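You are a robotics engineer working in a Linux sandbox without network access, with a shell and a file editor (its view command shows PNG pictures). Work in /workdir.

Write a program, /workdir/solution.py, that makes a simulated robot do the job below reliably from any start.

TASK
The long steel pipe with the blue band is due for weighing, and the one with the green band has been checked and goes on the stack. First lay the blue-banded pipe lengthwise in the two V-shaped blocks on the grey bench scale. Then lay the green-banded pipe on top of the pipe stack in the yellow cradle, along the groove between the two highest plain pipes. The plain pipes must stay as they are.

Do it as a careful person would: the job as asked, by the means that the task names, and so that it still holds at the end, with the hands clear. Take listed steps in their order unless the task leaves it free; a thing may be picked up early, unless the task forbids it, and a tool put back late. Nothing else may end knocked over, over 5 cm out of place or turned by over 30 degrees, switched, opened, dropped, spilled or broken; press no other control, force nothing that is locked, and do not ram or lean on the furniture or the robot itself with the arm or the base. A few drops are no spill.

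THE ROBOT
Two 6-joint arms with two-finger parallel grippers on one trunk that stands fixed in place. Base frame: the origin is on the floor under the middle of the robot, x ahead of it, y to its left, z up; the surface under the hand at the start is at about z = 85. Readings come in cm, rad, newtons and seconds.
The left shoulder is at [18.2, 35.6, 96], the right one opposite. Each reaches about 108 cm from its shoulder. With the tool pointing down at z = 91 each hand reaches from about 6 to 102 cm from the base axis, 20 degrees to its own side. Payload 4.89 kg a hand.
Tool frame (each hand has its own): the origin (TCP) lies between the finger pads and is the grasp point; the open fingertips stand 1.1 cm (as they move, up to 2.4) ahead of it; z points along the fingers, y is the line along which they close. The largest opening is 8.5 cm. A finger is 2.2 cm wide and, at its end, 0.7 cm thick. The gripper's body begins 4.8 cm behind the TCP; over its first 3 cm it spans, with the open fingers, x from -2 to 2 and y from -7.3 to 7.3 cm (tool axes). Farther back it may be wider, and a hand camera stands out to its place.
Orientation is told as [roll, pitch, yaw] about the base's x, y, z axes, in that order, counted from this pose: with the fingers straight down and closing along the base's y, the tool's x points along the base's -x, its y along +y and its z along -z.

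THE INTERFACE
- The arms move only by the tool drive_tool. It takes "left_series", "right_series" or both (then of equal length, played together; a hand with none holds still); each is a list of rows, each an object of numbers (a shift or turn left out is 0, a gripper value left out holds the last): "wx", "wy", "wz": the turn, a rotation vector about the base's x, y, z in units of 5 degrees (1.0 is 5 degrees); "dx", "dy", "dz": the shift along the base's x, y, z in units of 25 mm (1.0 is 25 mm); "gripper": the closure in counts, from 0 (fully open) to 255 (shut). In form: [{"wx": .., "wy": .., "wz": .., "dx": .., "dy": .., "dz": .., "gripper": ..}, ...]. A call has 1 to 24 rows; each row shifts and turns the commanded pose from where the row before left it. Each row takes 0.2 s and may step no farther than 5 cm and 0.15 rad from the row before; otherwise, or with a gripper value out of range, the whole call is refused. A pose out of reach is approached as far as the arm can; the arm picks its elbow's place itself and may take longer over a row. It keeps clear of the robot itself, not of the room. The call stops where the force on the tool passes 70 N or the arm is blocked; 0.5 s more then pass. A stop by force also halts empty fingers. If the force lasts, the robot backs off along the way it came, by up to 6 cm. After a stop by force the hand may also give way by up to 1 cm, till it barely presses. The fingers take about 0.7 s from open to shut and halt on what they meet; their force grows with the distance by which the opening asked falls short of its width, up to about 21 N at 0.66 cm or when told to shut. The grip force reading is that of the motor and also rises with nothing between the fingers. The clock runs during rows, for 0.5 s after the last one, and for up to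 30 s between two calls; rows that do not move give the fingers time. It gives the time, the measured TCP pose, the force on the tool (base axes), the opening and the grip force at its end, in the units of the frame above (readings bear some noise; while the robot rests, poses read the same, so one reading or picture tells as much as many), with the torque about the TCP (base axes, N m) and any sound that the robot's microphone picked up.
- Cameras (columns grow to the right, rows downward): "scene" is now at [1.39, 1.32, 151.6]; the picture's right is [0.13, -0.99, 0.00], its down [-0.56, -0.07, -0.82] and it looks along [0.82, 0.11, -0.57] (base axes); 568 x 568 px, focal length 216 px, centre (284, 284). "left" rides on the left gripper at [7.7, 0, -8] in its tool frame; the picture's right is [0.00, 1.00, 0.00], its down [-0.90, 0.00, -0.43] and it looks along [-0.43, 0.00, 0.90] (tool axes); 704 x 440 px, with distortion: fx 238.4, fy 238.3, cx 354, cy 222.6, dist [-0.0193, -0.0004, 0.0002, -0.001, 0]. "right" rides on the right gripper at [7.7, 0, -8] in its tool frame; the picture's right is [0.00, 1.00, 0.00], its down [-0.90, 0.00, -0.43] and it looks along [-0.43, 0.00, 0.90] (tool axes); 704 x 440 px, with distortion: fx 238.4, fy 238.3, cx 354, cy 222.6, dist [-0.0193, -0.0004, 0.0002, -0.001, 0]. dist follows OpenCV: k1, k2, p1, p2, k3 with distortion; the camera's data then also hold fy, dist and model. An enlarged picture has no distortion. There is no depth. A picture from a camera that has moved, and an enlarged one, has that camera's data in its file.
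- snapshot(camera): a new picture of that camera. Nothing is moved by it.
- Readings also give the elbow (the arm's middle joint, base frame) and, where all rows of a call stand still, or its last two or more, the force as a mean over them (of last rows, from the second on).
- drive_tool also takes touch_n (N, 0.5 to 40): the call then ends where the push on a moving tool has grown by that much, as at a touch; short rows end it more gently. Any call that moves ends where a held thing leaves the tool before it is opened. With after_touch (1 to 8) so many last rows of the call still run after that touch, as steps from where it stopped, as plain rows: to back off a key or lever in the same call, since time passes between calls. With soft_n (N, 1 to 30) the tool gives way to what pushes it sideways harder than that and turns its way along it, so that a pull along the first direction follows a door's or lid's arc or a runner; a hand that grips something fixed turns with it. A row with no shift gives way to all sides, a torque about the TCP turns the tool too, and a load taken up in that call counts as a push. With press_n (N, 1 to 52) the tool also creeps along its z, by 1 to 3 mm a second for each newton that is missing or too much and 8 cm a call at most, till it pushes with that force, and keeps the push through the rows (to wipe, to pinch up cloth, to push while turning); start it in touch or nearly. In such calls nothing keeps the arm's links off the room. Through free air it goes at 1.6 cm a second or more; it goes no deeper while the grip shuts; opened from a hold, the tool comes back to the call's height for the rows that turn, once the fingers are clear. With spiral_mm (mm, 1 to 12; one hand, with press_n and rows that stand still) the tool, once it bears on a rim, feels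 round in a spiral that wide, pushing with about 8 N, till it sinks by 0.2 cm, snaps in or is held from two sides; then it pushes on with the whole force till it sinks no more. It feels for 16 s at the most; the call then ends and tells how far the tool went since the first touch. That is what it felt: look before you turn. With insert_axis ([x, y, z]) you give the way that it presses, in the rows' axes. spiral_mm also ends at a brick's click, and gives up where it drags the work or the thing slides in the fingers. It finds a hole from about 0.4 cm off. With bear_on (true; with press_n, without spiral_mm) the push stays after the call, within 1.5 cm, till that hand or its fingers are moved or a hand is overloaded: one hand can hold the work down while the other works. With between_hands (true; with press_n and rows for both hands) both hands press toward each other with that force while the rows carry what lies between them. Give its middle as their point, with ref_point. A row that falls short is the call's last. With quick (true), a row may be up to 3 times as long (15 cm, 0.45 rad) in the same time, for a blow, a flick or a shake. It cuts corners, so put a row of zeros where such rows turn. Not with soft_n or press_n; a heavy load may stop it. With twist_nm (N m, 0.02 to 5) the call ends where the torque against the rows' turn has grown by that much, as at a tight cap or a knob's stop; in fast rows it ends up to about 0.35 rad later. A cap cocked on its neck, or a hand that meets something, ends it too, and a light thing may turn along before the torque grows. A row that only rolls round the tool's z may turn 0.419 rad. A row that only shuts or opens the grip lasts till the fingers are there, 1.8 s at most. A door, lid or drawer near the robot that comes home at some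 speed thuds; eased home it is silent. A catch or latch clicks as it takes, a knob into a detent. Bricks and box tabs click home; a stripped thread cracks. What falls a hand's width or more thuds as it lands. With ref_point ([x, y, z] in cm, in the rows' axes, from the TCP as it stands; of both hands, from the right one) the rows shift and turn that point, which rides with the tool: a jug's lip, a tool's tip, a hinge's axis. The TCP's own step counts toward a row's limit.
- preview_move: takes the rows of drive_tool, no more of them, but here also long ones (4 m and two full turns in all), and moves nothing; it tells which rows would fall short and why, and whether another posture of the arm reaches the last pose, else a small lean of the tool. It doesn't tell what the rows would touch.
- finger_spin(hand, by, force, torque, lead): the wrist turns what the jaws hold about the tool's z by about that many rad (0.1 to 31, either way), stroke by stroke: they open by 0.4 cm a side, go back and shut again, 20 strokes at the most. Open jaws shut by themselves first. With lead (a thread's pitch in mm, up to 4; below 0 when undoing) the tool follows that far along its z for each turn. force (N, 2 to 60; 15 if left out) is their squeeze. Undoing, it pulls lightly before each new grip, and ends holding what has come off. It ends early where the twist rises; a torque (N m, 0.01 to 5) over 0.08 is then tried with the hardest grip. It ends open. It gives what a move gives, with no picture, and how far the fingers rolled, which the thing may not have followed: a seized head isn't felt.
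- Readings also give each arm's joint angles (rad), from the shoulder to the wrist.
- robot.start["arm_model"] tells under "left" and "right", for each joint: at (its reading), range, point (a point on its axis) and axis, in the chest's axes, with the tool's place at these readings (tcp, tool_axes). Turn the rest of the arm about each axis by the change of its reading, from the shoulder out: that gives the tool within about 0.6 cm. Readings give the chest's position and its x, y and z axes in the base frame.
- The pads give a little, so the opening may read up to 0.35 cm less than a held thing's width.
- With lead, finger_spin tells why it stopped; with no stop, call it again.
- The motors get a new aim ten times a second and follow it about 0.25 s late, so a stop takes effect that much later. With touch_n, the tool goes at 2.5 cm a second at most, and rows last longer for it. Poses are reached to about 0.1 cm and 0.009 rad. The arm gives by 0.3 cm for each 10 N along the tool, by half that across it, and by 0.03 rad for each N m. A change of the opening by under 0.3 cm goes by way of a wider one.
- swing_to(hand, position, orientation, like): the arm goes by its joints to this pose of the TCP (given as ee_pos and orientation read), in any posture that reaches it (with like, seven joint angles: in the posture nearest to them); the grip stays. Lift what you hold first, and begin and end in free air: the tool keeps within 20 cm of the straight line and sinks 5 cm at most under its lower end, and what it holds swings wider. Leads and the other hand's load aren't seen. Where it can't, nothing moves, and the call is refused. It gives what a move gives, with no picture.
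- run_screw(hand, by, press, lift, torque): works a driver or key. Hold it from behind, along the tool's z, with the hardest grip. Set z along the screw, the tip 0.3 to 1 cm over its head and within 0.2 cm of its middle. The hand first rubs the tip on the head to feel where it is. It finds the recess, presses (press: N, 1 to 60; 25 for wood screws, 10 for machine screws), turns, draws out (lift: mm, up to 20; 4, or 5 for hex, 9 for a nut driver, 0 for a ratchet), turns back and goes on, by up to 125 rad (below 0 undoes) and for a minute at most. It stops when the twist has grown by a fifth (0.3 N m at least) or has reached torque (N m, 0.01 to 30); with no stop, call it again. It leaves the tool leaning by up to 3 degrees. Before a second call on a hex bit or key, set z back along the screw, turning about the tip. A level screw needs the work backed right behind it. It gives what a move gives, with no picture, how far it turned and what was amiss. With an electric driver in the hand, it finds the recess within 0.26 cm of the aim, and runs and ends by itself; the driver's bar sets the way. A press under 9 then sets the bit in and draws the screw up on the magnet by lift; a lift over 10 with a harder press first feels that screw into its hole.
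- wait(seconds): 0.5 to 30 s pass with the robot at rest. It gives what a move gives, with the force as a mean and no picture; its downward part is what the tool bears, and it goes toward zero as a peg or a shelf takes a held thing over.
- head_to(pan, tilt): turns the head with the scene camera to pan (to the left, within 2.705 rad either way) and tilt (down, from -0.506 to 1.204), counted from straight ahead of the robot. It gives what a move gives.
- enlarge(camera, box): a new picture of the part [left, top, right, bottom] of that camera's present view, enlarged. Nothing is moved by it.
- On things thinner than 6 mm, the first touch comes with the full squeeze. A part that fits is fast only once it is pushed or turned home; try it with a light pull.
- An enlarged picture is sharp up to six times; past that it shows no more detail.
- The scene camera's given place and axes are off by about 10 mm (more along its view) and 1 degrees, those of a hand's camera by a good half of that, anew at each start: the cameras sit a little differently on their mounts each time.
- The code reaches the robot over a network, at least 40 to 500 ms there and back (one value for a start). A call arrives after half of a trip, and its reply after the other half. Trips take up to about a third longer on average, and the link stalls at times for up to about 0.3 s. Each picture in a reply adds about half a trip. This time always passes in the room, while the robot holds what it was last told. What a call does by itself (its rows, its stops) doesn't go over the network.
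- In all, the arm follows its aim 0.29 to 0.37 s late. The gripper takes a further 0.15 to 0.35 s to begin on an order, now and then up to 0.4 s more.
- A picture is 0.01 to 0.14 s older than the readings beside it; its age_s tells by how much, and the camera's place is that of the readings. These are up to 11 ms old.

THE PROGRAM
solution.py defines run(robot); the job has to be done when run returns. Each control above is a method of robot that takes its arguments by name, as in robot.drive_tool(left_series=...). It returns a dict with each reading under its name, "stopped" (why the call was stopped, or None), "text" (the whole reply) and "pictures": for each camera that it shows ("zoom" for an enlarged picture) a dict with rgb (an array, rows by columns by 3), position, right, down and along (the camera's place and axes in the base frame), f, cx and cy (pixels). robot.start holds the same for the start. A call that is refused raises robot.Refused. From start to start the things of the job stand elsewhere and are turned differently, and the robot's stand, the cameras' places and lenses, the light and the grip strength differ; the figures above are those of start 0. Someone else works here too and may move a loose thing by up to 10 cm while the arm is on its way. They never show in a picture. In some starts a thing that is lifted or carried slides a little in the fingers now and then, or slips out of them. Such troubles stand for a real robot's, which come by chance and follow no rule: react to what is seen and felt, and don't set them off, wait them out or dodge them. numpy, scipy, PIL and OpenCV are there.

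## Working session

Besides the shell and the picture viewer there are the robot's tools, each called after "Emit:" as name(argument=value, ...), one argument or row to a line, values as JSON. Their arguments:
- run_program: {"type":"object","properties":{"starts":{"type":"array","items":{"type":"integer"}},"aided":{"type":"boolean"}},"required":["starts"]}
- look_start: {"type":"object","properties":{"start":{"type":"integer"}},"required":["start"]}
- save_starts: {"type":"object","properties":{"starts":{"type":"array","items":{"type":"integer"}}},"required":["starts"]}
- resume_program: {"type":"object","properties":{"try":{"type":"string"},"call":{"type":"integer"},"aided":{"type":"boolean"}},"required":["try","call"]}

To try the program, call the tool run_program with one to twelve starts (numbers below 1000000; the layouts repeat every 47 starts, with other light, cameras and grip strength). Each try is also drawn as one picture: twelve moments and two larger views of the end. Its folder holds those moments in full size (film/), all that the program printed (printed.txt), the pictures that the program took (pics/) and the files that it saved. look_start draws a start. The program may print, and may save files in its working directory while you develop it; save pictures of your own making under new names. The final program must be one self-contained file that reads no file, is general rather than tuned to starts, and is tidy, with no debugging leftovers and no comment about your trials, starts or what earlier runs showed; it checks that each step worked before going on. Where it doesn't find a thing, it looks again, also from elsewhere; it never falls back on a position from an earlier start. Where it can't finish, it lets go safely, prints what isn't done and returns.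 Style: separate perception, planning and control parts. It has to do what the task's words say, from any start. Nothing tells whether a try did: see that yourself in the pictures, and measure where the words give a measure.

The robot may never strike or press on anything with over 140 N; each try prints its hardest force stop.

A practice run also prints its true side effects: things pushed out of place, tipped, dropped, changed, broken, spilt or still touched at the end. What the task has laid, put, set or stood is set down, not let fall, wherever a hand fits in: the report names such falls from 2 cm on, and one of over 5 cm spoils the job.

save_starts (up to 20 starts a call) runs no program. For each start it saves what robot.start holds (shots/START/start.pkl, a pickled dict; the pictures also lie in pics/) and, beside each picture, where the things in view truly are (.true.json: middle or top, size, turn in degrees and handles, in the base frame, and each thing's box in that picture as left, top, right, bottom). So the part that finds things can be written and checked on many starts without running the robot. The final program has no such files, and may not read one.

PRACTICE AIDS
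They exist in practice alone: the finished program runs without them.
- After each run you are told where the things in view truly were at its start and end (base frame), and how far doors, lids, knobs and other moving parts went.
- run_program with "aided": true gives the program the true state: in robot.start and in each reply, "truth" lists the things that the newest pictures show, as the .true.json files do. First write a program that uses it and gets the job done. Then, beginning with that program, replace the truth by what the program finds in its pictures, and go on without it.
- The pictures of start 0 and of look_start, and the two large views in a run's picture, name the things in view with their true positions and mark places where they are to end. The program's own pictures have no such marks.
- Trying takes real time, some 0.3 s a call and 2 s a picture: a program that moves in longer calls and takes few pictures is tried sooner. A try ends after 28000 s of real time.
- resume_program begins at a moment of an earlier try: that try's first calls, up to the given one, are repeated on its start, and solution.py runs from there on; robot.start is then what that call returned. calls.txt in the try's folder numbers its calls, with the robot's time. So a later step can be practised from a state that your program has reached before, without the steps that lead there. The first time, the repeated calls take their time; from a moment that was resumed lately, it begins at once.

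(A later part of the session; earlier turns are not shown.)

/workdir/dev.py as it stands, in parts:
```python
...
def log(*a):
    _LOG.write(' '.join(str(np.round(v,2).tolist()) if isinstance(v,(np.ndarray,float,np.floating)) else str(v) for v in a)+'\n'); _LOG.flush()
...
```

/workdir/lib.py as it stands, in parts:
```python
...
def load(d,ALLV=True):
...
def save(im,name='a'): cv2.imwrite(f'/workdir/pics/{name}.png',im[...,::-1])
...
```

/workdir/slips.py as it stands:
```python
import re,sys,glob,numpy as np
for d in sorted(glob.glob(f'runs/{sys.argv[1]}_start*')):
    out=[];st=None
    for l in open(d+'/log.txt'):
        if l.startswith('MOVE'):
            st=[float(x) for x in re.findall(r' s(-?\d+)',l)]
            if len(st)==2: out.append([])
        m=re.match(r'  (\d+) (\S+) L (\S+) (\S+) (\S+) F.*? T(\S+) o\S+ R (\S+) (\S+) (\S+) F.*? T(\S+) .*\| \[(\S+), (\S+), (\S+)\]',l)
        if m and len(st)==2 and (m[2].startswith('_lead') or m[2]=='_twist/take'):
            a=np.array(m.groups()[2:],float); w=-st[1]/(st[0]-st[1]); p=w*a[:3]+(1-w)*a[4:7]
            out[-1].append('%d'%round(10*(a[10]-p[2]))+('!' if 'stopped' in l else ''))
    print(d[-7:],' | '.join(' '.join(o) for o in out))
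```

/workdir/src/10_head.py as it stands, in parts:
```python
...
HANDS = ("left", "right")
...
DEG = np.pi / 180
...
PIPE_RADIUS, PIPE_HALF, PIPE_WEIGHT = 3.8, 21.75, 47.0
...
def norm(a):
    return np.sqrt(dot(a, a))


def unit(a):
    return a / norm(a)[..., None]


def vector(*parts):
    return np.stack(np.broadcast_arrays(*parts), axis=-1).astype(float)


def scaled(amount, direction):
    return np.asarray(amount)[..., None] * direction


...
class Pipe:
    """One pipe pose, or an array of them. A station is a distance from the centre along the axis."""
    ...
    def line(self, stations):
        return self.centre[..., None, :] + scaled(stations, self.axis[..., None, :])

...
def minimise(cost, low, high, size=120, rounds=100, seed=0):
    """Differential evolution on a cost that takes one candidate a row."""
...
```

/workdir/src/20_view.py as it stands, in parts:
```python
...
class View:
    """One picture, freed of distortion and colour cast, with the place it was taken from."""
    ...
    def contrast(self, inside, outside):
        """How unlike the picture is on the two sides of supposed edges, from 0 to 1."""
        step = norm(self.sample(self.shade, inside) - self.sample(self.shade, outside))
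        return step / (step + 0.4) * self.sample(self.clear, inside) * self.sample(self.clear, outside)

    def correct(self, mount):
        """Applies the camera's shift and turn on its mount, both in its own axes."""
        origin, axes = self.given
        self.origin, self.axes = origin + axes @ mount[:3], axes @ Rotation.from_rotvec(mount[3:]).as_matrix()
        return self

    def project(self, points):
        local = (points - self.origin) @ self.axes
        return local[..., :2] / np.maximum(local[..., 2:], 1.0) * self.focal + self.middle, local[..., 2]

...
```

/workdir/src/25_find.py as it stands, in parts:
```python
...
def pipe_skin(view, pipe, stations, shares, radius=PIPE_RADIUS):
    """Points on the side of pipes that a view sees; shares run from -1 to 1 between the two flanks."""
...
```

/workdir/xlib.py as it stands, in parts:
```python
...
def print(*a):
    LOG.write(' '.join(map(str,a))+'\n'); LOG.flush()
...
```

Emit:
run_program(
  starts=[163,183,177,185],
  aided=true,
)

```text
start 163: the program ran to its end; ended at 564 s after 259 calls; force stops 0; side effects: none; picture: runs/023_start163/film.png
truly, at the start (base frame, cm): blue-marked steel pipe middle [75.8, 45.0, 110.9], turned -90.0 degrees; scale cradle top [65.0, -45.5, 92.3], turned -90.0 degrees; green-marked steel pipe middle [75.9, -25.0, 94.4], turned 90.0 degrees; pipe stack top top [76.0, 45.0, 107.1], turned -90.0 degrees; gauge anvil middle [52.0, -25.0, 93.0], slid to -0.0 (shut 0.0, open 6.2)
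truly, at the end (base frame, cm): blue-marked steel pipe middle [65.7, -45.5, 96.2], turned 90.0 degrees; scale cradle top [65.0, -45.5, 92.3], turned -90.0 degrees; green-marked steel pipe middle [75.7, 45.0, 111.0], turned -90.0 degrees; scale power key middle [50.5, -62.0, 89.6], slid to -0.0 (shut 0.0, open 0.4); tare key middle [50.5, -58.0, 89.6], slid to -0.0 (shut 0.0, open 0.4)
truly, parts that move: gauge anvil slides from 0 (shut) to 62 (open) mm: -0 at the start, -0 to -0 on the way, -0 at the end; tare key slides from 0 (shut) to 4 (open) mm: -0 at the start, -0 to -0 on the way, -0 at the end; scale power key slides from 0 (shut) to 4 (open) mm: -0 at the start, -0 to -0 on the way, -0 at the end; gauge power key slides from 0 (shut) to 4 (open) mm: -0 at the start, -0 to -0 on the way, -0 at the end; degreaser spray trigger turns from 0 (shut) to 20 (open) degrees: -0 at the start, -0 to -0 on the way, -0 at the end; left bench drawer slides from 0 (shut) to 340 (open) mm: 0 at the start, 0 to 0 on the way, 0 at the end; deburrer hood turns from 0 (shut) to 100 (open) degrees: -0 at the start, -0 to -0 on the way, -0 at the end; deburrer switch turns from -9 (shut) to 9 (open) degrees: -9 at the start, -9 to -9 on the way, -9 at the end
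Done: the blue pipe lies in the scale's V-blocks and the green one on the stack.

start 183: the program ran to its end; ended at 540 s after 274 calls; force stops 0; side effects: none; picture: runs/023_start183/film.png
truly, at the start (base frame, cm): blue-marked steel pipe middle [80.8, 45.0, 110.9], turned -90.0 degrees; scale cradle top [84.0, -45.5, 92.3], turned -90.0 degrees; green-marked steel pipe middle [84.8, -25.0, 94.4], turned -90.0 degrees; pipe stack top top [81.0, 45.0, 107.1], turned -90.0 degrees
truly, at the end (base frame, cm): blue-marked steel pipe middle [83.5, -45.5, 96.2], turned 90.0 degrees; green-marked steel pipe middle [81.1, 45.0, 111.0], turned 90.0 degrees
truly, parts that move: gauge anvil slides from 0 (shut) to 62 (open) mm: -0 at the start, -0 to -0 on the way, -0 at the end; tare key slides from 0 (shut) to 4 (open) mm: -0 at the start, -0 to -0 on the way, -0 at the end; scale power key slides from 0 (shut) to 4 (open) mm: -0 at the start, -0 to -0 on the way, -0 at the end; gauge power key slides from 0 (shut) to 4 (open) mm: -0 at the start, -0 to -0 on the way, -0 at the end; left bench drawer slides from 0 (shut) to 340 (open) mm: 0 at the start, 0 to 0 on the way, 0 at the end; deburrer hood turns from 0 (shut) to 100 (open) degrees: -0 at the start, -0 to -0 on the way, -0 at the end; wire wheel turns from 0 (shut) to 360 (open) degrees: 0 at the start, 0 to 0 on the way, 0 at the end; degreaser spray trigger turns from 0 (shut) to 20 (open) degrees: -0 at the start, -0 to -0 on the way, -0 at the end
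Done: the blue pipe lies in the scale's V-blocks and the green one on the stack.

start 177: the program ran to its end; ended at 543 s after 291 calls; force stops 0; side effects: none; picture: runs/023_start177/film.png
truly, at the start (base frame, cm): blue-marked steel pipe middle [75.8, 45.0, 110.9], turned -90.0 degrees; scale cradle top [79.5, -45.5, 92.3], turned -90.0 degrees; green-marked steel pipe middle [76.6, -25.0, 94.4], turned -90.0 degrees
truly, at the end (base frame, cm): blue-marked steel pipe middle [79.6, -45.5, 96.2], turned 90.0 degrees; scale cradle top [79.5, -45.5, 92.3], turned -90.0 degrees; green-marked steel pipe middle [76.0, 45.0, 111.0], turned 90.0 degrees
truly, parts that move: gauge anvil slides from 0 (shut) to 62 (open) mm: -0 at the start, -0 to -0 on the way, -0 at the end; tare key slides from 0 (shut) to 4 (open) mm: -0 at the start, -0 to -0 on the way, -0 at the end; scale power key slides from 0 (shut) to 4 (open) mm: -0 at the start, -0 to -0 on the way, -0 at the end; gauge power key slides from 0 (shut) to 4 (open) mm: -0 at the start, -0 to -0 on the way, -0 at the end; left bench drawer slides from 0 (shut) to 340 (open) mm: 0 at the start, 0 to 0 on the way, 0 at the end; deburrer hood turns from 0 (shut) to 100 (open) degrees: -0 at the start, -0 to -0 on the way, -0 at the end; wire wheel turns from 0 (shut) to 360 (open) degrees: 0 at the start, 0 to 0 on the way, 0 at the end; degreaser spray trigger turns from 0 (shut) to 20 (open) degrees: -0 at the start, -0 to -0 on the way, -0 at the end
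Done: the blue pipe lies in the scale's V-blocks and the green one on the stack.

start 185: the program ran to its end; ended at 588 s after 291 calls; force stops 0; side effects: none; picture: runs/023_start185/film.png
truly, at the start (base frame, cm): blue-marked steel pipe middle [75.8, 45.0, 110.9], turned -90.0 degrees; scale cradle top [90.0, -45.5, 92.3], turned -90.0 degrees; green-marked steel pipe middle [76.9, -25.0, 94.4], turned -90.0 degrees; pipe stack top top [76.0, 45.0, 107.1], turned -90.0 degrees; gauge anvil middle [52.0, -25.0, 93.0], slid to -0.0 (shut 0.0, open 6.2)
truly, at the end (base frame, cm): blue-marked steel pipe middle [86.8, -45.5, 96.2], turned 90.0 degrees; scale cradle top [90.0, -45.5, 92.3], turned -90.0 degrees; green-marked steel pipe middle [75.4, 45.0, 111.0], turned 90.0 degrees
truly, parts that move: gauge anvil slides from 0 (shut) to 62 (open) mm: -0 at the start, -0 to -0 on the way, -0 at the end; gauge power key slides from 0 (shut) to 4 (open) mm: -0 at the start, -0 to -0 on the way, -0 at the end; tare key slides from 0 (shut) to 4 (open) mm: -0 at the start, -0 to -0 on the way, -0 at the end; scale power key slides from 0 (shut) to 4 (open) mm: -0 at the start, -0 to -0 on the way, -0 at the end; left bench drawer slides from 0 (shut) to 340 (open) mm: 0 at the start, 0 to 0 on the way, 0 at the end; deburrer hood turns from 0 (shut) to 100 (open) degrees: -0 at the start, -0 to -0 on the way, -0 at the end; wire wheel turns from 0 (shut) to 360 (open) degrees: 0 at the start, 0 to 0 on the way, 0 at the end; degreaser spray trigger turns from 0 (shut) to 20 (open) degrees: -0 at the start, -0 to -0 on the way, -0 at the end
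Done: the blue pipe lies in the scale's V-blocks and the green one on the stack.
```

```bash
cd /workdir; python slips.py 023; cat > hold.py <<'E'
from lib import *
import re
def holds(run):
    M={}
    for l in open(run+'/log.txt'):
        if l.startswith('mount'):
            a=[float(x) for x in re.findall(r'-?\d+\.?\d*',l)]; M[l.split()[1]]=np.r_[a[:3],np.array(a[3:6])*DEG]
    for f in sorted(glob.glob(run+'/hold*.pkl')):
        r=pickle.load(open(f,'rb')); r['M']=M
        for h in HANDS: r[h][0]['rgb']=cv2.imdecode(r[h][0]['rgb'],1)
        yield r
E
cat > a.py <<'E'
from hold import *
R=list(holds('/workdir/runs/023_start183'))
print(len(R),[(r['tag'],round(r['time'])) for r in R])
sel=[R[i] for i in (0,3,6,9,12,15)]
rows=[np.hstack([cv2.resize(r[h][0]['rgb'],None,fx=.5,fy=.5,interpolation=cv2.INTER_AREA) for r in sel[k:k+2] for h in HANDS]) for k in (0,2,4)]
save(np.vstack(rows))
E
python a.py
```

```text
tart163 9 9 9 9 9 9 | 10 8 7 6 5 | 9 7 3 -3 -3 -3 | 9 8 7 8 3 3
tart177 9 8 9 6 5 5 | 10 9 8 3 2 2 | 9 8 9 3 2 2 | 10 8 8 8 0 1
tart183 10 9 9 6 7 6 | 10 9 7 -2 -2 | 8 8 9 2 -2 -3 | 10 9 6 4 4
tart185 9 9 8 9 9 9 | 9 9 7 6 6 | 9 8 6 6 5 5 | 10 8 8 8 6 7
22 [('take', 117), ('lead', 121), ('lead', 124), ('lead', 129), ('lead', 133), ('lead', 137), ('take', 204), ('lead', 208), ('lead', 213), ('lead', 219), ('lead', 223), ('take', 349), ('lead', 353), ('lead', 357), ('lead', 362), ('lead', 366), ('lead', 370), ('take', 424), ('lead', 427), ('lead', 432), ('lead', 437), ('lead', 441)]
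```

View /workdir/pics/a.png

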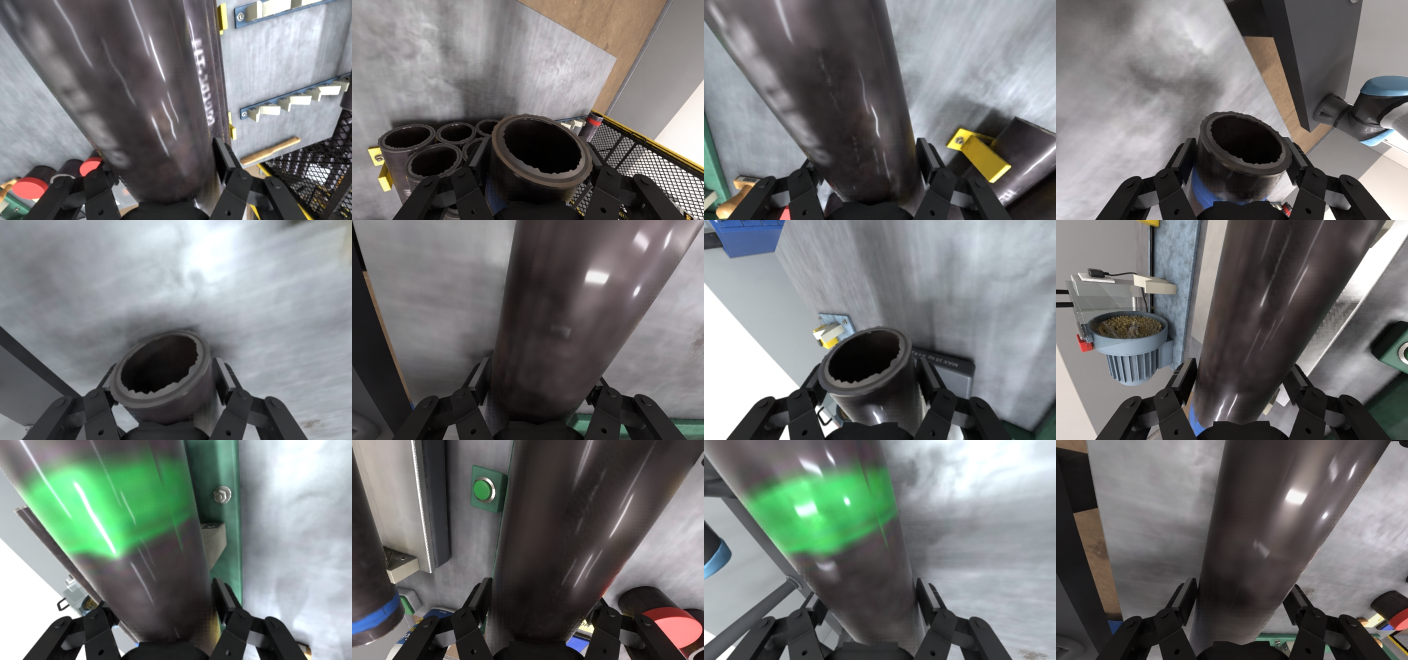

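```bash
cd /workdir; cat >> hold.py <<'E'
def held_edges(view,pipe,station):
    near=np.clip(station+np.linspace(-13,13,21),-21.5,21.5)
    edges=view.contrast(*[pipe_skin(view,pipe,near,[-1,1],PIPE_RADIUS+s) for s in(-.07,.07)]).mean(-1)
    end=np.sign(station)*PIPE_HALF
    if (view.origin-pipe.centre[0])@pipe.axis[0]*np.sign(station)>PIPE_HALF:
        rims=[2*pipe.line([end])-pipe_skin(view,pipe,[end],np.linspace(-1.3,1.3,15),PIPE_RADIUS+s) for s in(-.07,.07)]
        edges=edges+view.contrast(*rims).mean(-1)*.6
    return edges
def fit(r):
    V={h:View(r[h][0]).correct(r['M'][h]) for h in HANDS}
    for v in V.values(): v.clear[:]=1
    st={h:r['grips'][h][0] for h in HANDS}
    def pipes(rows):
        P=[r[h][1][0]+vector(0,rows[:,2*i+1],rows[:,2*i])@r[h][1][1].T for i,h in enumerate(HANDS)]
        ax=unit(P[0]-P[1]); return Pipe(P[0]-scaled(st['left']+rows[:,4],ax),ax)
    cost=lambda rows:-sum(held_edges(V[h],pipes(rows),st[h]) for h in HANDS)
    best,c=minimise(cost,[-1.3,-.4,-1.3,-.4,-1.2],[2.5,.4,2.5,.4,1.2],40,30)
    return best,c,pipes(best[None]),V
E
cat > a.py <<'E'
from hold import *
import sys
for run in sorted(glob.glob('/workdir/runs/023*')):
  print(run)
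  for r in holds(run):
    t=time.process_time(); b,c,p,V=fit(r); t=time.process_time()-t
    T=min((x for n,x in r['T'].items() if 'marked' in n),key=lambda x:norm(x['centre']-p.centre[0]))
    if r['tag']=='take': print('  grips',[(round(g[0]),round(g[1]/DEG)) for g in r['grips'].values()])
    print('  %3d'%r['time'],' '.join('%s d%5.2f F%3.0f T%.1f o%.2f tw%.0f |'%(h[0],b[2*i],-r[h][2][2],abs(r[h][3]@r[h][1][1][:,2]),r[h][4],r['turned'][h]/DEG) for i,h in enumerate(HANDS)),b[[1,3,4]].round(1),'%.2f'%c,'err',(p.centre[0]-T['centre']).round(1),'%.2fs'%t)
E
python a.py
```

```text
/workdir/runs/023_start163
  grips [(12, 9), (-19, 34)]
  124 l d 0.79 F -0 T3.2 o8.64 tw22 | r d-0.68 F -0 T2.6 o8.60 tw22 | [ 0.3  0.1 -0.1] -1.13 err [ 0.7  0.5 -1.1] 0.15s
  129 l d 0.93 F 28 T2.8 o8.64 tw22 | r d 0.22 F 20 T2.6 o8.60 tw22 | [ 0.4 -0.1  0.1] -1.13 err [ 0.4  0.7 -1.5] 0.14s
  133 l d 0.69 F 25 T2.7 o8.64 tw22 | r d-0.79 F 21 T3.7 o8.60 tw22 | [0.3 0.2 0.2] -1.06 err [ 0.4  0.4 -1. ] 0.13s
  140 l d 0.85 F 24 T4.6 o8.64 tw22 | r d-0.78 F 22 T3.9 o8.62 tw22 | [ 0.3 -0.2  0. ] -1.15 err [ 0.3  0.4 -1.2] 0.13s
  145 l d 0.98 F 25 T4.8 o8.64 tw22 | r d-0.50 F 21 T3.5 o8.62 tw22 | [ 0.4 -0.  -0.1] -1.11 err [-0.1  0.6 -1.3] 0.13s
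  149 l d 0.98 F 23 T4.5 o8.69 tw22 | r d-0.81 F 24 T3.8 o8.62 tw22 | [ 0.3 -0.2  0.1] -1.14 err [ 0.   0.5 -1.3] 0.13s
  grips [(19, 3), (-8, -3)]
  234 l d-0.62 F -0 T2.5 o8.64 tw25 | r d-0.64 F -0 T2.5 o8.60 tw22 | [0.  0.2 1.1] -0.90 err [ 0.1 -0.5 -0.3] 0.13s
  239 l d-0.08 F 13 T2.0 o8.64 tw25 | r d 1.27 F 34 T2.9 o8.60 tw22 | [ 0.2 -0.3  1.2] -0.98 err [-0.2 -0.5 -1.8] 0.13s
  246 l d-0.21 F 11 T1.7 o8.59 tw25 | r d 1.43 F 36 T2.4 o8.60 tw22 | [-0.1 -0.3  1.2] -1.05 err [-0.3 -0.5 -1.5] 0.13s
  254 l d-0.31 F 12 T2.2 o8.63 tw26 | r d 1.64 F 35 T2.7 o8.60 tw22 | [-0.1 -0.4  1.2] -1.00 err [ 0.1 -0.9 -1.4] 0.13s
  258 l d-0.39 F 11 T2.2 o8.63 tw26 | r d 0.55 F 35 T2.6 o8.59 tw22 | [0.4 0.1 1.2] -1.00 err [ 0.2 -0.2 -0.9] 0.13s
  grips [(5, 27), (-9, -1)]
  345 l d-0.43 F -0 T2.3 o8.54 tw20 | r d 0.87 F  0 T2.7 o8.51 tw20 | [ 0.1 -0.4  0.4] -0.61 err [ 0.6 -0.2 -1.1] 0.10s
  350 l d-0.27 F 20 T2.1 o8.54 tw20 | r d 1.28 F 18 T1.6 o8.51 tw20 | [ 0.3 -0.3  0.1] -0.61 err [ 0.4 -0.  -1.1] 0.10s
  357 l d 1.21 F 35 T2.2 o8.55 tw22 | r d 1.94 F 12 T2.8 o8.59 tw22 | [ 0.4 -0.4  1. ] -0.68 err [ 1.2 -0.1 -1.8] 0.10s
  362 l d 0.35 F 38 T2.7 o8.60 tw22 | r d 1.36 F  8 T2.3 o8.55 tw22 | [-0.  -0.3  0.2] -0.73 err [ 0.2 -0.1 -0.3] 0.11s
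  367 l d 1.70 F 40 T3.0 o8.60 tw22 | r d 1.63 F  7 T2.1 o8.52 tw22 | [ 0.3 -0.4  0.3] -0.68 err [-0.1 -0.4 -1.3] 0.11s
  373 l d 1.07 F 20 T3.7 o8.60 tw22 | r d-0.02 F 13 T2.0 o8.58 tw22 | [0.1 0.  0.2] -0.68 err [ 0.1 -0.2 -0.2] 0.10s
  grips [(11, -3), (-19, 23)]
  433 l d 1.21 F -0 T2.4 o8.60 tw22 | r d-0.75 F  0 T2.6 o8.61 tw21 | [ 0.4 -0.2 -0.2] -1.11 err [-0.2  0.5 -1.4] 0.12s
  438 l d 1.29 F 25 T2.6 o8.60 tw22 | r d-0.68 F 22 T2.3 o8.61 tw21 | [ 0.4 -0.2 -0.2] -1.16 err [-0.1  0.5 -1.4] 0.13s
  442 l d 1.04 F 24 T2.6 o8.60 tw22 | r d-0.42 F 23 T2.3 o8.61 tw21 | [ 0.4  0.1 -0.5] -1.21 err [-0.2  0.7 -1.3] 0.13s
  447 l d 0.99 F 25 T2.7 o8.60 tw22 | r d 0.41 F 22 T2.4 o8.53 tw21 | [ 0.3 -0.2 -0.4] -1.23 err [ 0.2  0.7 -1.6] 0.13s
  453 l d-0.15 F 24 T3.0 o8.60 tw22 | r d 1.78 F 24 T2.9 o8.60 tw21 | [ 0.  -0.2 -0.3] -1.14 err [ 0.4  0.2 -0.8] 0.13s
  458 l d 1.53 F 23 T2.8 o8.60 tw22 | r d 0.42 F 23 T2.8 o8.60 tw21 | [0.4 0.  0. ] -1.22 err [ 0.3  0.4 -1.3] 0.13s
/workdir/runs/023_start177
  grips [(12, 9), (-19, 35)]
  109 l d 0.46 F -0 T2.3 o8.50 tw20 | r d-0.90 F -0 T3.4 o8.44 tw20 | [ 0.4  0.1 -0.5] -1.19 err [ 0.6  0.4 -0.8] 0.13s
  114 l d 0.43 F 24 T2.6 o8.57 tw20 | r d-0.82 F 22 T3.5 o8.56 tw20 | [ 0.4  0.1 -0.2] -1.12 err [ 0.3  0.4 -0.8] 0.13s
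  116 l d 0.57 F 24 T2.4 o8.57 tw20 | r d-0.73 F 23 T3.5 o8.56 tw20 | [ 0.4 -0.1 -0.2] -1.11 err [ 0.4  0.4 -1. ] 0.13s
  122 l d 0.78 F 24 T2.3 o8.57 tw20 | r d-0.53 F 23 T3.1 o8.66 tw20 | [ 0.3 -0.1 -0.6] -1.18 err [ 0.4  0.6 -1. ] 0.13s
  126 l d 0.15 F 24 T2.6 o8.58 tw20 | r d-0.76 F 24 T3.1 o8.66 tw20 | [ 0.1 -0.1 -0. ] -1.09 err [-0.  -0.1 -0.3] 0.13s
  129 l d 0.24 F 24 T2.6 o8.58 tw20 | r d-0.71 F 23 T3.1 o8.66 tw20 | [ 0.2 -0.1 -0.7] -1.15 err [-0.1  0.7 -0.4] 0.12s
  grips [(19, 11), (-12, -3)]
  203 l d 0.71 F  3 T2.4 o8.48 tw20 | r d 0.07 F -0 T2.4 o8.52 tw20 | [-0.4 -0.2  1.2] -0.94 err [-0.4 -1.  -1.2] 0.13s
  207 l d-0.68 F 19 T2.3 o8.53 tw20 | r d 0.71 F 27 T2.4 o8.55 tw20 | [ 0.1 -0.4  1. ] -1.12 err [-0.2 -0.8 -1.1] 0.12s
  210 l d 0.42 F 19 T2.3 o8.57 tw20 | r d 0.37 F 28 T2.1 o8.55 tw20 | [ 0.4 -0.3  0.6] -1.20 err [-0.2 -0.6 -1.2] 0.12s
  214 l d 1.95 F 21 T2.4 o8.57 tw20 | r d 0.95 F 26 T1.2 o8.61 tw20 | [ 0.3 -0.4  0.7] -1.15 err [ 0.1 -0.9 -1.5] 0.12s
  220 l d 2.29 F 20 T2.8 o8.57 tw21 | r d 1.00 F 27 T2.8 o8.64 tw23 | [ 0.  -0.4  1. ] -1.17 err [ 0.9 -1.1 -1.4] 0.13s
  224 l d 1.15 F 20 T2.5 o8.57 tw21 | r d 0.45 F 28 T2.9 o8.64 tw23 | [-0.  -0.3  0.8] -1.16 err [ 0.7 -0.5 -0.7] 0.13s
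  grips [(6, 25), (-9, -3)]
  349 l d-0.63 F -0 T3.0 o8.46 tw20 | r d 0.58 F -0 T3.3 o8.43 tw20 | [ 0.1 -0.4  1.2] -0.60 err [ 1.2 -0.2 -0.9] 0.11s
  353 l d-0.61 F 21 T2.5 o8.52 tw20 | r d 0.35 F 22 T2.5 o8.49 tw20 | [ 0.  -0.3  0.1] -0.58 err [ 0.  -0.2 -0.8] 0.11s
  356 l d-0.62 F 28 T1.9 o8.56 tw20 | r d 0.66 F 18 T3.0 o8.49 tw20 | [ 0.1 -0.4  0.9] -0.62 err [ 0.9 -0.1 -0.9] 0.11s
  360 l d-0.34 F 37 T2.2 o8.63 tw20 | r d 0.20 F 10 T1.9 o8.56 tw20 | [0.  0.  0.2] -0.73 err [ 0.  -0.1 -0.1] 0.11s
  364 l d-0.09 F 38 T2.4 o8.63 tw20 | r d 0.31 F  8 T2.1 o8.54 tw20 | [0.2 0.  0.2] -0.66 err [ 0.1 -0.  -0.4] 0.11s
  368 l d 0.22 F 37 T2.4 o8.63 tw20 | r d 1.95 F 10 T2.1 o8.54 tw20 | [ 0.1 -0.4  0.9] -0.65 err [-0.1 -0.8 -1.3] 0.10s
  grips [(11, -3), (-19, 23)]
  431 l d 0.46 F  0 T3.0 o8.60 tw23 | r d-0.69 F -1 T2.2 o8.63 tw27 | [ 0.4  0.4 -0.9] -1.08 err [-0.2  0.7 -1. ] 0.17s
  434 l d 0.25 F 26 T2.6 o8.60 tw23 | r d-1.01 F 20 T2.1 o8.63 tw27 | [ 0.4  0.3 -0.8] -1.14 err [-0.1  0.5 -0.7] 0.13s
  438 l d 0.28 F 28 T2.8 o8.60 tw23 | r d-0.36 F 20 T1.7 o8.57 tw27 | [ 0.4  0.4 -0.7] -1.13 err [-0.3  0.5 -0.9] 0.12s
  442 l d 0.64 F 27 T2.8 o8.60 tw23 | r d-0.22 F 20 T1.8 o8.57 tw27 | [ 0.4  0.4 -0.9] -1.10 err [ 0.3  0.7 -1.1] 0.14s
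  447 l d 0.58 F 27 T2.9 o8.60 tw23 | r d-0.81 F 20 T2.2 o8.57 tw27 | [ 0.   0.2 -1.2] -1.14 err [ 0.2 -0.  -0.2] 0.13s
  451 l d 0.31 F 28 T3.0 o8.60 tw23 | r d-0.66 F 19 T2.1 o8.57 tw27 | [-0.1  0.1 -1.2] -1.13 err [ 0.1 -0.2 -0.1] 0.13s
/workdir/runs/023_start183
  grips [(11, 9), (-19, 35)]
  117 l d 2.32 F  2 T3.0 o8.56 tw20 | r d-1.30 F -0 T3.0 o8.42 tw20 | [ 0.4 -0.1 -0.2] -1.16 err [ 0.4  0.5 -2. ] 0.13s
  120 l d 1.16 F 25 T2.6 o8.60 tw20 | r d-0.37 F 21 T2.8 o8.47 tw20 | [ 0.2 -0.3 -0.4] -1.20 err [ 0.5  0.3 -1.6] 0.13s
  123 l d 1.17 F 25 T2.6 o8.60 tw20 | r d-0.48 F 21 T2.9 o8.47 tw20 | [ 0.3 -0.3 -0.3] -1.16 err [ 0.5  0.4 -1.5] 0.13s
  129 l d 0.97 F 28 T2.3 o8.55 tw20 | r d 0.22 F 20 T2.4 o8.60 tw20 | [ 0.3 -0.3 -0.3] -1.17 err [ 0.2  0.5 -1.4] 0.13s
  133 l d 1.28 F 28 T2.7 o8.55 tw20 | r d-0.29 F 20 T2.1 o8.60 tw20 | [ 0.4  0.2 -0.6] -1.14 err [-0.2  0.9 -1.4] 0.13s
  136 l d 1.16 F 27 T2.7 o8.55 tw20 | r d 0.03 F 20 T1.8 o8.60 tw20 | [ 0.4  0.3 -0.7] -1.14 err [-0.3  1.  -1.4] 0.13s
  grips [(19, 3), (-12, -3)]
  203 l d-1.07 F -0 T2.6 o8.52 tw20 | r d 0.22 F  0 T2.6 o8.48 tw20 | [ 0.2 -0.2  0.1] -1.04 err [-0.  -0.6 -0.7] 0.12s
  208 l d-0.97 F 19 T2.4 o8.59 tw20 | r d 0.31 F 30 T2.3 o8.52 tw20 | [-0.  -0.3  0.2] -1.16 err [-0.1 -0.6 -0.7] 0.13s
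  213 l d 0.21 F 19 T2.7 o8.51 tw20 | r d 1.14 F 28 T3.1 o8.68 tw20 | [ 0.1 -0.4 -0. ] -1.20 err [-0.1 -0.8 -1.5] 0.13s
  219 l d-0.37 F 20 T4.1 o8.62 tw20 | r d-0.02 F 28 T3.6 o8.61 tw20 | [-0.  -0.1 -0.2] -1.25 err [0.2 0.1 0.3] 0.12s
  222 l d 1.25 F 19 T3.9 o8.62 tw20 | r d 0.62 F 27 T3.6 o8.61 tw20 | [-0.3 -0.2  0.4] -1.21 err [ 0.8 -0.6 -0.4] 0.12s
  grips [(9, 38), (-6, 8)]
  349 l d-0.34 F -3 T2.5 o8.50 tw20 | r d 0.47 F  0 T3.4 o8.42 tw20 | [ 0.1 -0.4  0.3] -0.72 err [-0.1 -0.4 -1. ] 0.11s
  353 l d-0.65 F 20 T2.3 o8.56 tw20 | r d 0.41 F 26 T3.0 o8.46 tw20 | [ 0.1 -0.4  1.2] -0.76 err [ 0.7 -0.3 -0.9] 0.10s
  357 l d-0.25 F 17 T1.8 o8.56 tw20 | r d 0.72 F 29 T3.1 o8.50 tw20 | [ 0.1 -0.4  0.7] -0.76 err [ 0.3 -0.5 -1.2] 0.11s
  361 l d 0.31 F 27 T2.6 o8.56 tw20 | r d 1.72 F 20 T2.1 o8.55 tw20 | [ 0.  -0.4  0.5] -0.82 err [-0.2 -0.1 -1.2] 0.11s
  365 l d-0.01 F 29 T2.9 o8.59 tw20 | r d 0.16 F 16 T2.2 o8.55 tw20 | [-0.1  0.   0.9] -0.75 err [ 0.  -0.3  0.2] 0.10s
  369 l d-0.01 F 32 T3.2 o8.59 tw20 | r d 0.23 F 14 T2.0 o8.55 tw20 | [-0.1  0.   1.1] -0.77 err [-0.  -0.6  0.2] 0.10s
  grips [(11, -5), (-19, 23)]
  423 l d-0.83 F  1 T2.6 o8.51 tw20 | r d-0.60 F -1 T3.0 o8.45 tw20 | [ 0.2  0.3 -0.2] -1.13 err [-0.3  0.4 -0.2] 0.12s
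  427 l d-0.24 F 32 T2.4 o8.53 tw20 | r d-0.11 F 15 T2.5 o8.49 tw20 | [ 0.  -0.2 -0.4] -1.17 err [-0.1  0.8 -0.8] 0.12s
  431 l d-0.22 F 32 T2.8 o8.45 tw20 | r d-0.21 F 14 T1.9 o8.57 tw20 | [-0.   0.2  0.1] -1.26 err [ 0.1  0.2 -0.4] 0.13s
  436 l d-0.36 F 32 T3.1 o8.53 tw20 | r d-0.75 F 15 T2.0 o8.57 tw20 | [ 0.1 -0.  -0.1] -1.20 err [ 0.5 -0.   0.1] 0.13s
  440 l d 1.94 F 32 T3.0 o8.53 tw20 | r d-1.26 F 14 T2.1 o8.57 tw20 | [-0.   0.1  0.2] -1.17 err [ 0.3 -0.  -1.2] 0.13s
/workdir/runs/023_start185
  grips [(12, 9), (-19, 35)]
  117 l d-0.31 F -1 T2.3 o8.62 tw22 | r d-0.65 F -1 T2.5 o8.61 tw21 | [ 0.4 -0.3 -0.3] -1.08 err [ 0.4  0.3 -0.5] 0.12s
  121 l d 0.10 F 27 T2.8 o8.62 tw22 | r d-0.57 F 20 T2.3 o8.61 tw21 | [ 0.4 -0.3 -0.2] -1.21 err [ 0.4  0.3 -0.8] 0.12s
  125 l d-0.17 F 28 T2.8 o8.62 tw22 | r d-0.61 F 19 T2.5 o8.61 tw21 | [ 0.4 -0.3 -0.1] -1.13 err [ 0.3  0.2 -0.5] 0.12s
  131 l d-0.19 F 27 T2.9 o8.62 tw22 | r d-1.23 F 20 T2.6 o8.62 tw21 | [ 0.4 -0.1 -0.4] -1.20 err [ 0.3  0.4 -0.4] 0.12s
  135 l d-0.37 F 26 T2.7 o8.62 tw22 | r d-1.29 F 21 T2.3 o8.62 tw21 | [ 0.3 -0.  -0.1] -1.15 err [-0.   0.3 -0.2] 0.12s
  140 l d 1.39 F 26 T2.8 o8.62 tw22 | r d-1.30 F 22 T2.6 o8.62 tw21 | [ 0.4 -0.  -0.2] -1.07 err [-0.1  0.5 -1.4] 0.12s
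  grips [(16, 3), (-11, -3)]
  224 l d-0.79 F  0 T3.0 o8.59 tw22 | r d-0.32 F -0 T2.7 o8.60 tw22 | [-0.1 -0.2  0. ] -0.90 err [-0.1 -0.3 -0.3] 0.12s
  227 l d-0.71 F 21 T3.4 o8.65 tw22 | r d 0.19 F 26 T2.9 o8.60 tw22 | [-0.1 -0.3 -0.2] -0.97 err [-0.2 -0.  -0.6] 0.12s
  233 l d-0.72 F 21 T3.4 o8.62 tw22 | r d 0.06 F 25 T2.8 o8.63 tw22 | [-0.  -0.2 -0.1] -1.00 err [-0.  -0.3 -0.5] 0.16s
  237 l d-0.52 F 20 T3.4 o8.67 tw22 | r d 0.29 F 27 T4.3 o8.63 tw22 | [ 0.  -0.3 -0.3] -1.07 err [ 0.1 -0.4 -0.6] 0.12s
  241 l d-0.30 F 18 T3.4 o8.67 tw22 | r d 0.28 F 27 T4.5 o8.63 tw22 | [ 0.2 -0.3 -0.1] -0.98 err [ 0.4 -0.4 -0.7] 0.12s
  grips [(6, 25), (-8, -3)]
  388 l d-0.78 F -0 T3.4 o8.59 tw22 | r d 0.04 F  1 T3.5 o8.61 tw22 | [ 0.  -0.4  0.7] -0.69 err [ 0.5 -0.2 -0.6] 0.10s
  392 l d-0.32 F 26 T2.2 o8.58 tw22 | r d 0.44 F 20 T2.1 o8.61 tw22 | [ 0.2 -0.4  1.2] -0.67 err [ 1.1 -0.1 -0.8] 0.10s
  396 l d-0.06 F 39 T2.7 o8.58 tw22 | r d 0.61 F  7 T2.6 o8.61 tw22 | [ 0.2 -0.4  1. ] -0.71 err [ 0.8 -0.1 -1. ] 0.10s
  400 l d 0.22 F 39 T2.8 o8.64 tw22 | r d 0.53 F  7 T2.7 o8.61 tw22 | [ 0.1 -0.4  0.9] -0.77 err [ 0.3 -0.6 -1. ] 0.10s
  404 l d-0.05 F 39 T3.1 o8.64 tw22 | r d 0.49 F  8 T2.6 o8.61 tw22 | [ 0.  -0.4  1. ] -0.70 err [-0.1 -0.7 -0.8] 0.10s
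  409 l d 0.41 F 35 T2.7 o8.64 tw22 | r d 0.82 F 11 T2.6 o8.61 tw22 | [ 0.1 -0.4  0.9] -0.66 err [-0.1 -0.7 -1.2] 0.10s
  grips [(11, -3), (-19, 23)]
  466 l d 1.44 F -3 T4.0 o8.62 tw22 | r d-1.26 F  0 T2.3 o8.60 tw22 | [-0.4  0.1 -0.2] -1.25 err [ 0.4  0.6 -1.3] 0.12s
  470 l d 1.37 F 32 T3.2 o8.62 tw22 | r d-1.30 F 14 T2.8 o8.60 tw22 | [-0.4  0.1 -0.1] -1.24 err [ 0.4  0.5 -1.2] 0.12s
  473 l d-0.82 F 33 T3.2 o8.62 tw22 | r d-1.30 F 13 T2.8 o8.60 tw22 | [ 0.2  0.1 -0.4] -1.11 err [-0.1  0.5  0.2] 0.12s
  477 l d 0.12 F 33 T3.5 o8.62 tw22 | r d-0.49 F 14 T2.8 o8.65 tw22 | [-0.1  0.3  0. ] -1.20 err [ 0.1  0.2 -0.6] 0.12s
  482 l d 1.29 F 32 T3.0 o8.62 tw22 | r d-1.12 F 14 T2.8 o8.65 tw22 | [-0.4  0.1 -0.3] -1.21 err [ 0.6 -0.1 -1.2] 0.12s
  486 l d 1.10 F 32 T3.1 o8.62 tw22 | r d-1.30 F 14 T2.7 o8.65 tw22 | [-0.4  0.1 -0.2] -1.26 err [ 0.5 -0.1 -1. ] 0.13s
```

```bash
cd /workdir; cat > a.py <<'E'
from hold import *
R=list(holds('/workdir/runs/023_start183'))
rows=[]
for i in (6,9):
    r=R[i]; b,c,p,V=fit(r)
    T=min((x for n,x in r['T'].items() if 'marked' in n),key=lambda x:norm(x['centre']-p.centre[0])); print(T)
    ax=unit(r['left'][1][0]-r['right'][1][0]); tp=Pipe(np.array([T['centre']]),ax[None])
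    ims=[]
    for h in HANDS:
        v=V[h]; im=np.clip(np.exp(v.shade*.7)*150,0,255).astype(np.uint8).copy()
        for q,col in((tp,(255,0,0)),(p,(0,255,0))):
            P=np.r_[pipe_skin(v,q,np.linspace(-21.5,21.5,44),[-1,1])[0],pipe_skin(v,q,[-21.75,21.75],np.linspace(-3,3,40))[0]]
            px,d=v.project(P)
            for x,dd in zip(px,d):
                if dd>1: cv2.circle(im,x.round().astype(int).tolist(),1,col,-1)
        ims.append(im)
    rows.append(np.hstack(ims))
save(np.vstack(rows))
E
python a.py
```

```text
{'name': 'blue-marked steel pipe', 'centre': [46.2, 2.9, 88.8], 'size': [7.6, 43.5, 7.6], 'yaw': -3.0, 'tilt': 0, 'foot_top_z': [85.0, 92.6]}
{'name': 'blue-marked steel pipe', 'centre': [76.9, -46.2, 99.2], 'size': [7.6, 43.5, 7.6], 'yaw': 90.0, 'tilt': 38, 'foot_top_z': [93.5, 104.8]}
```

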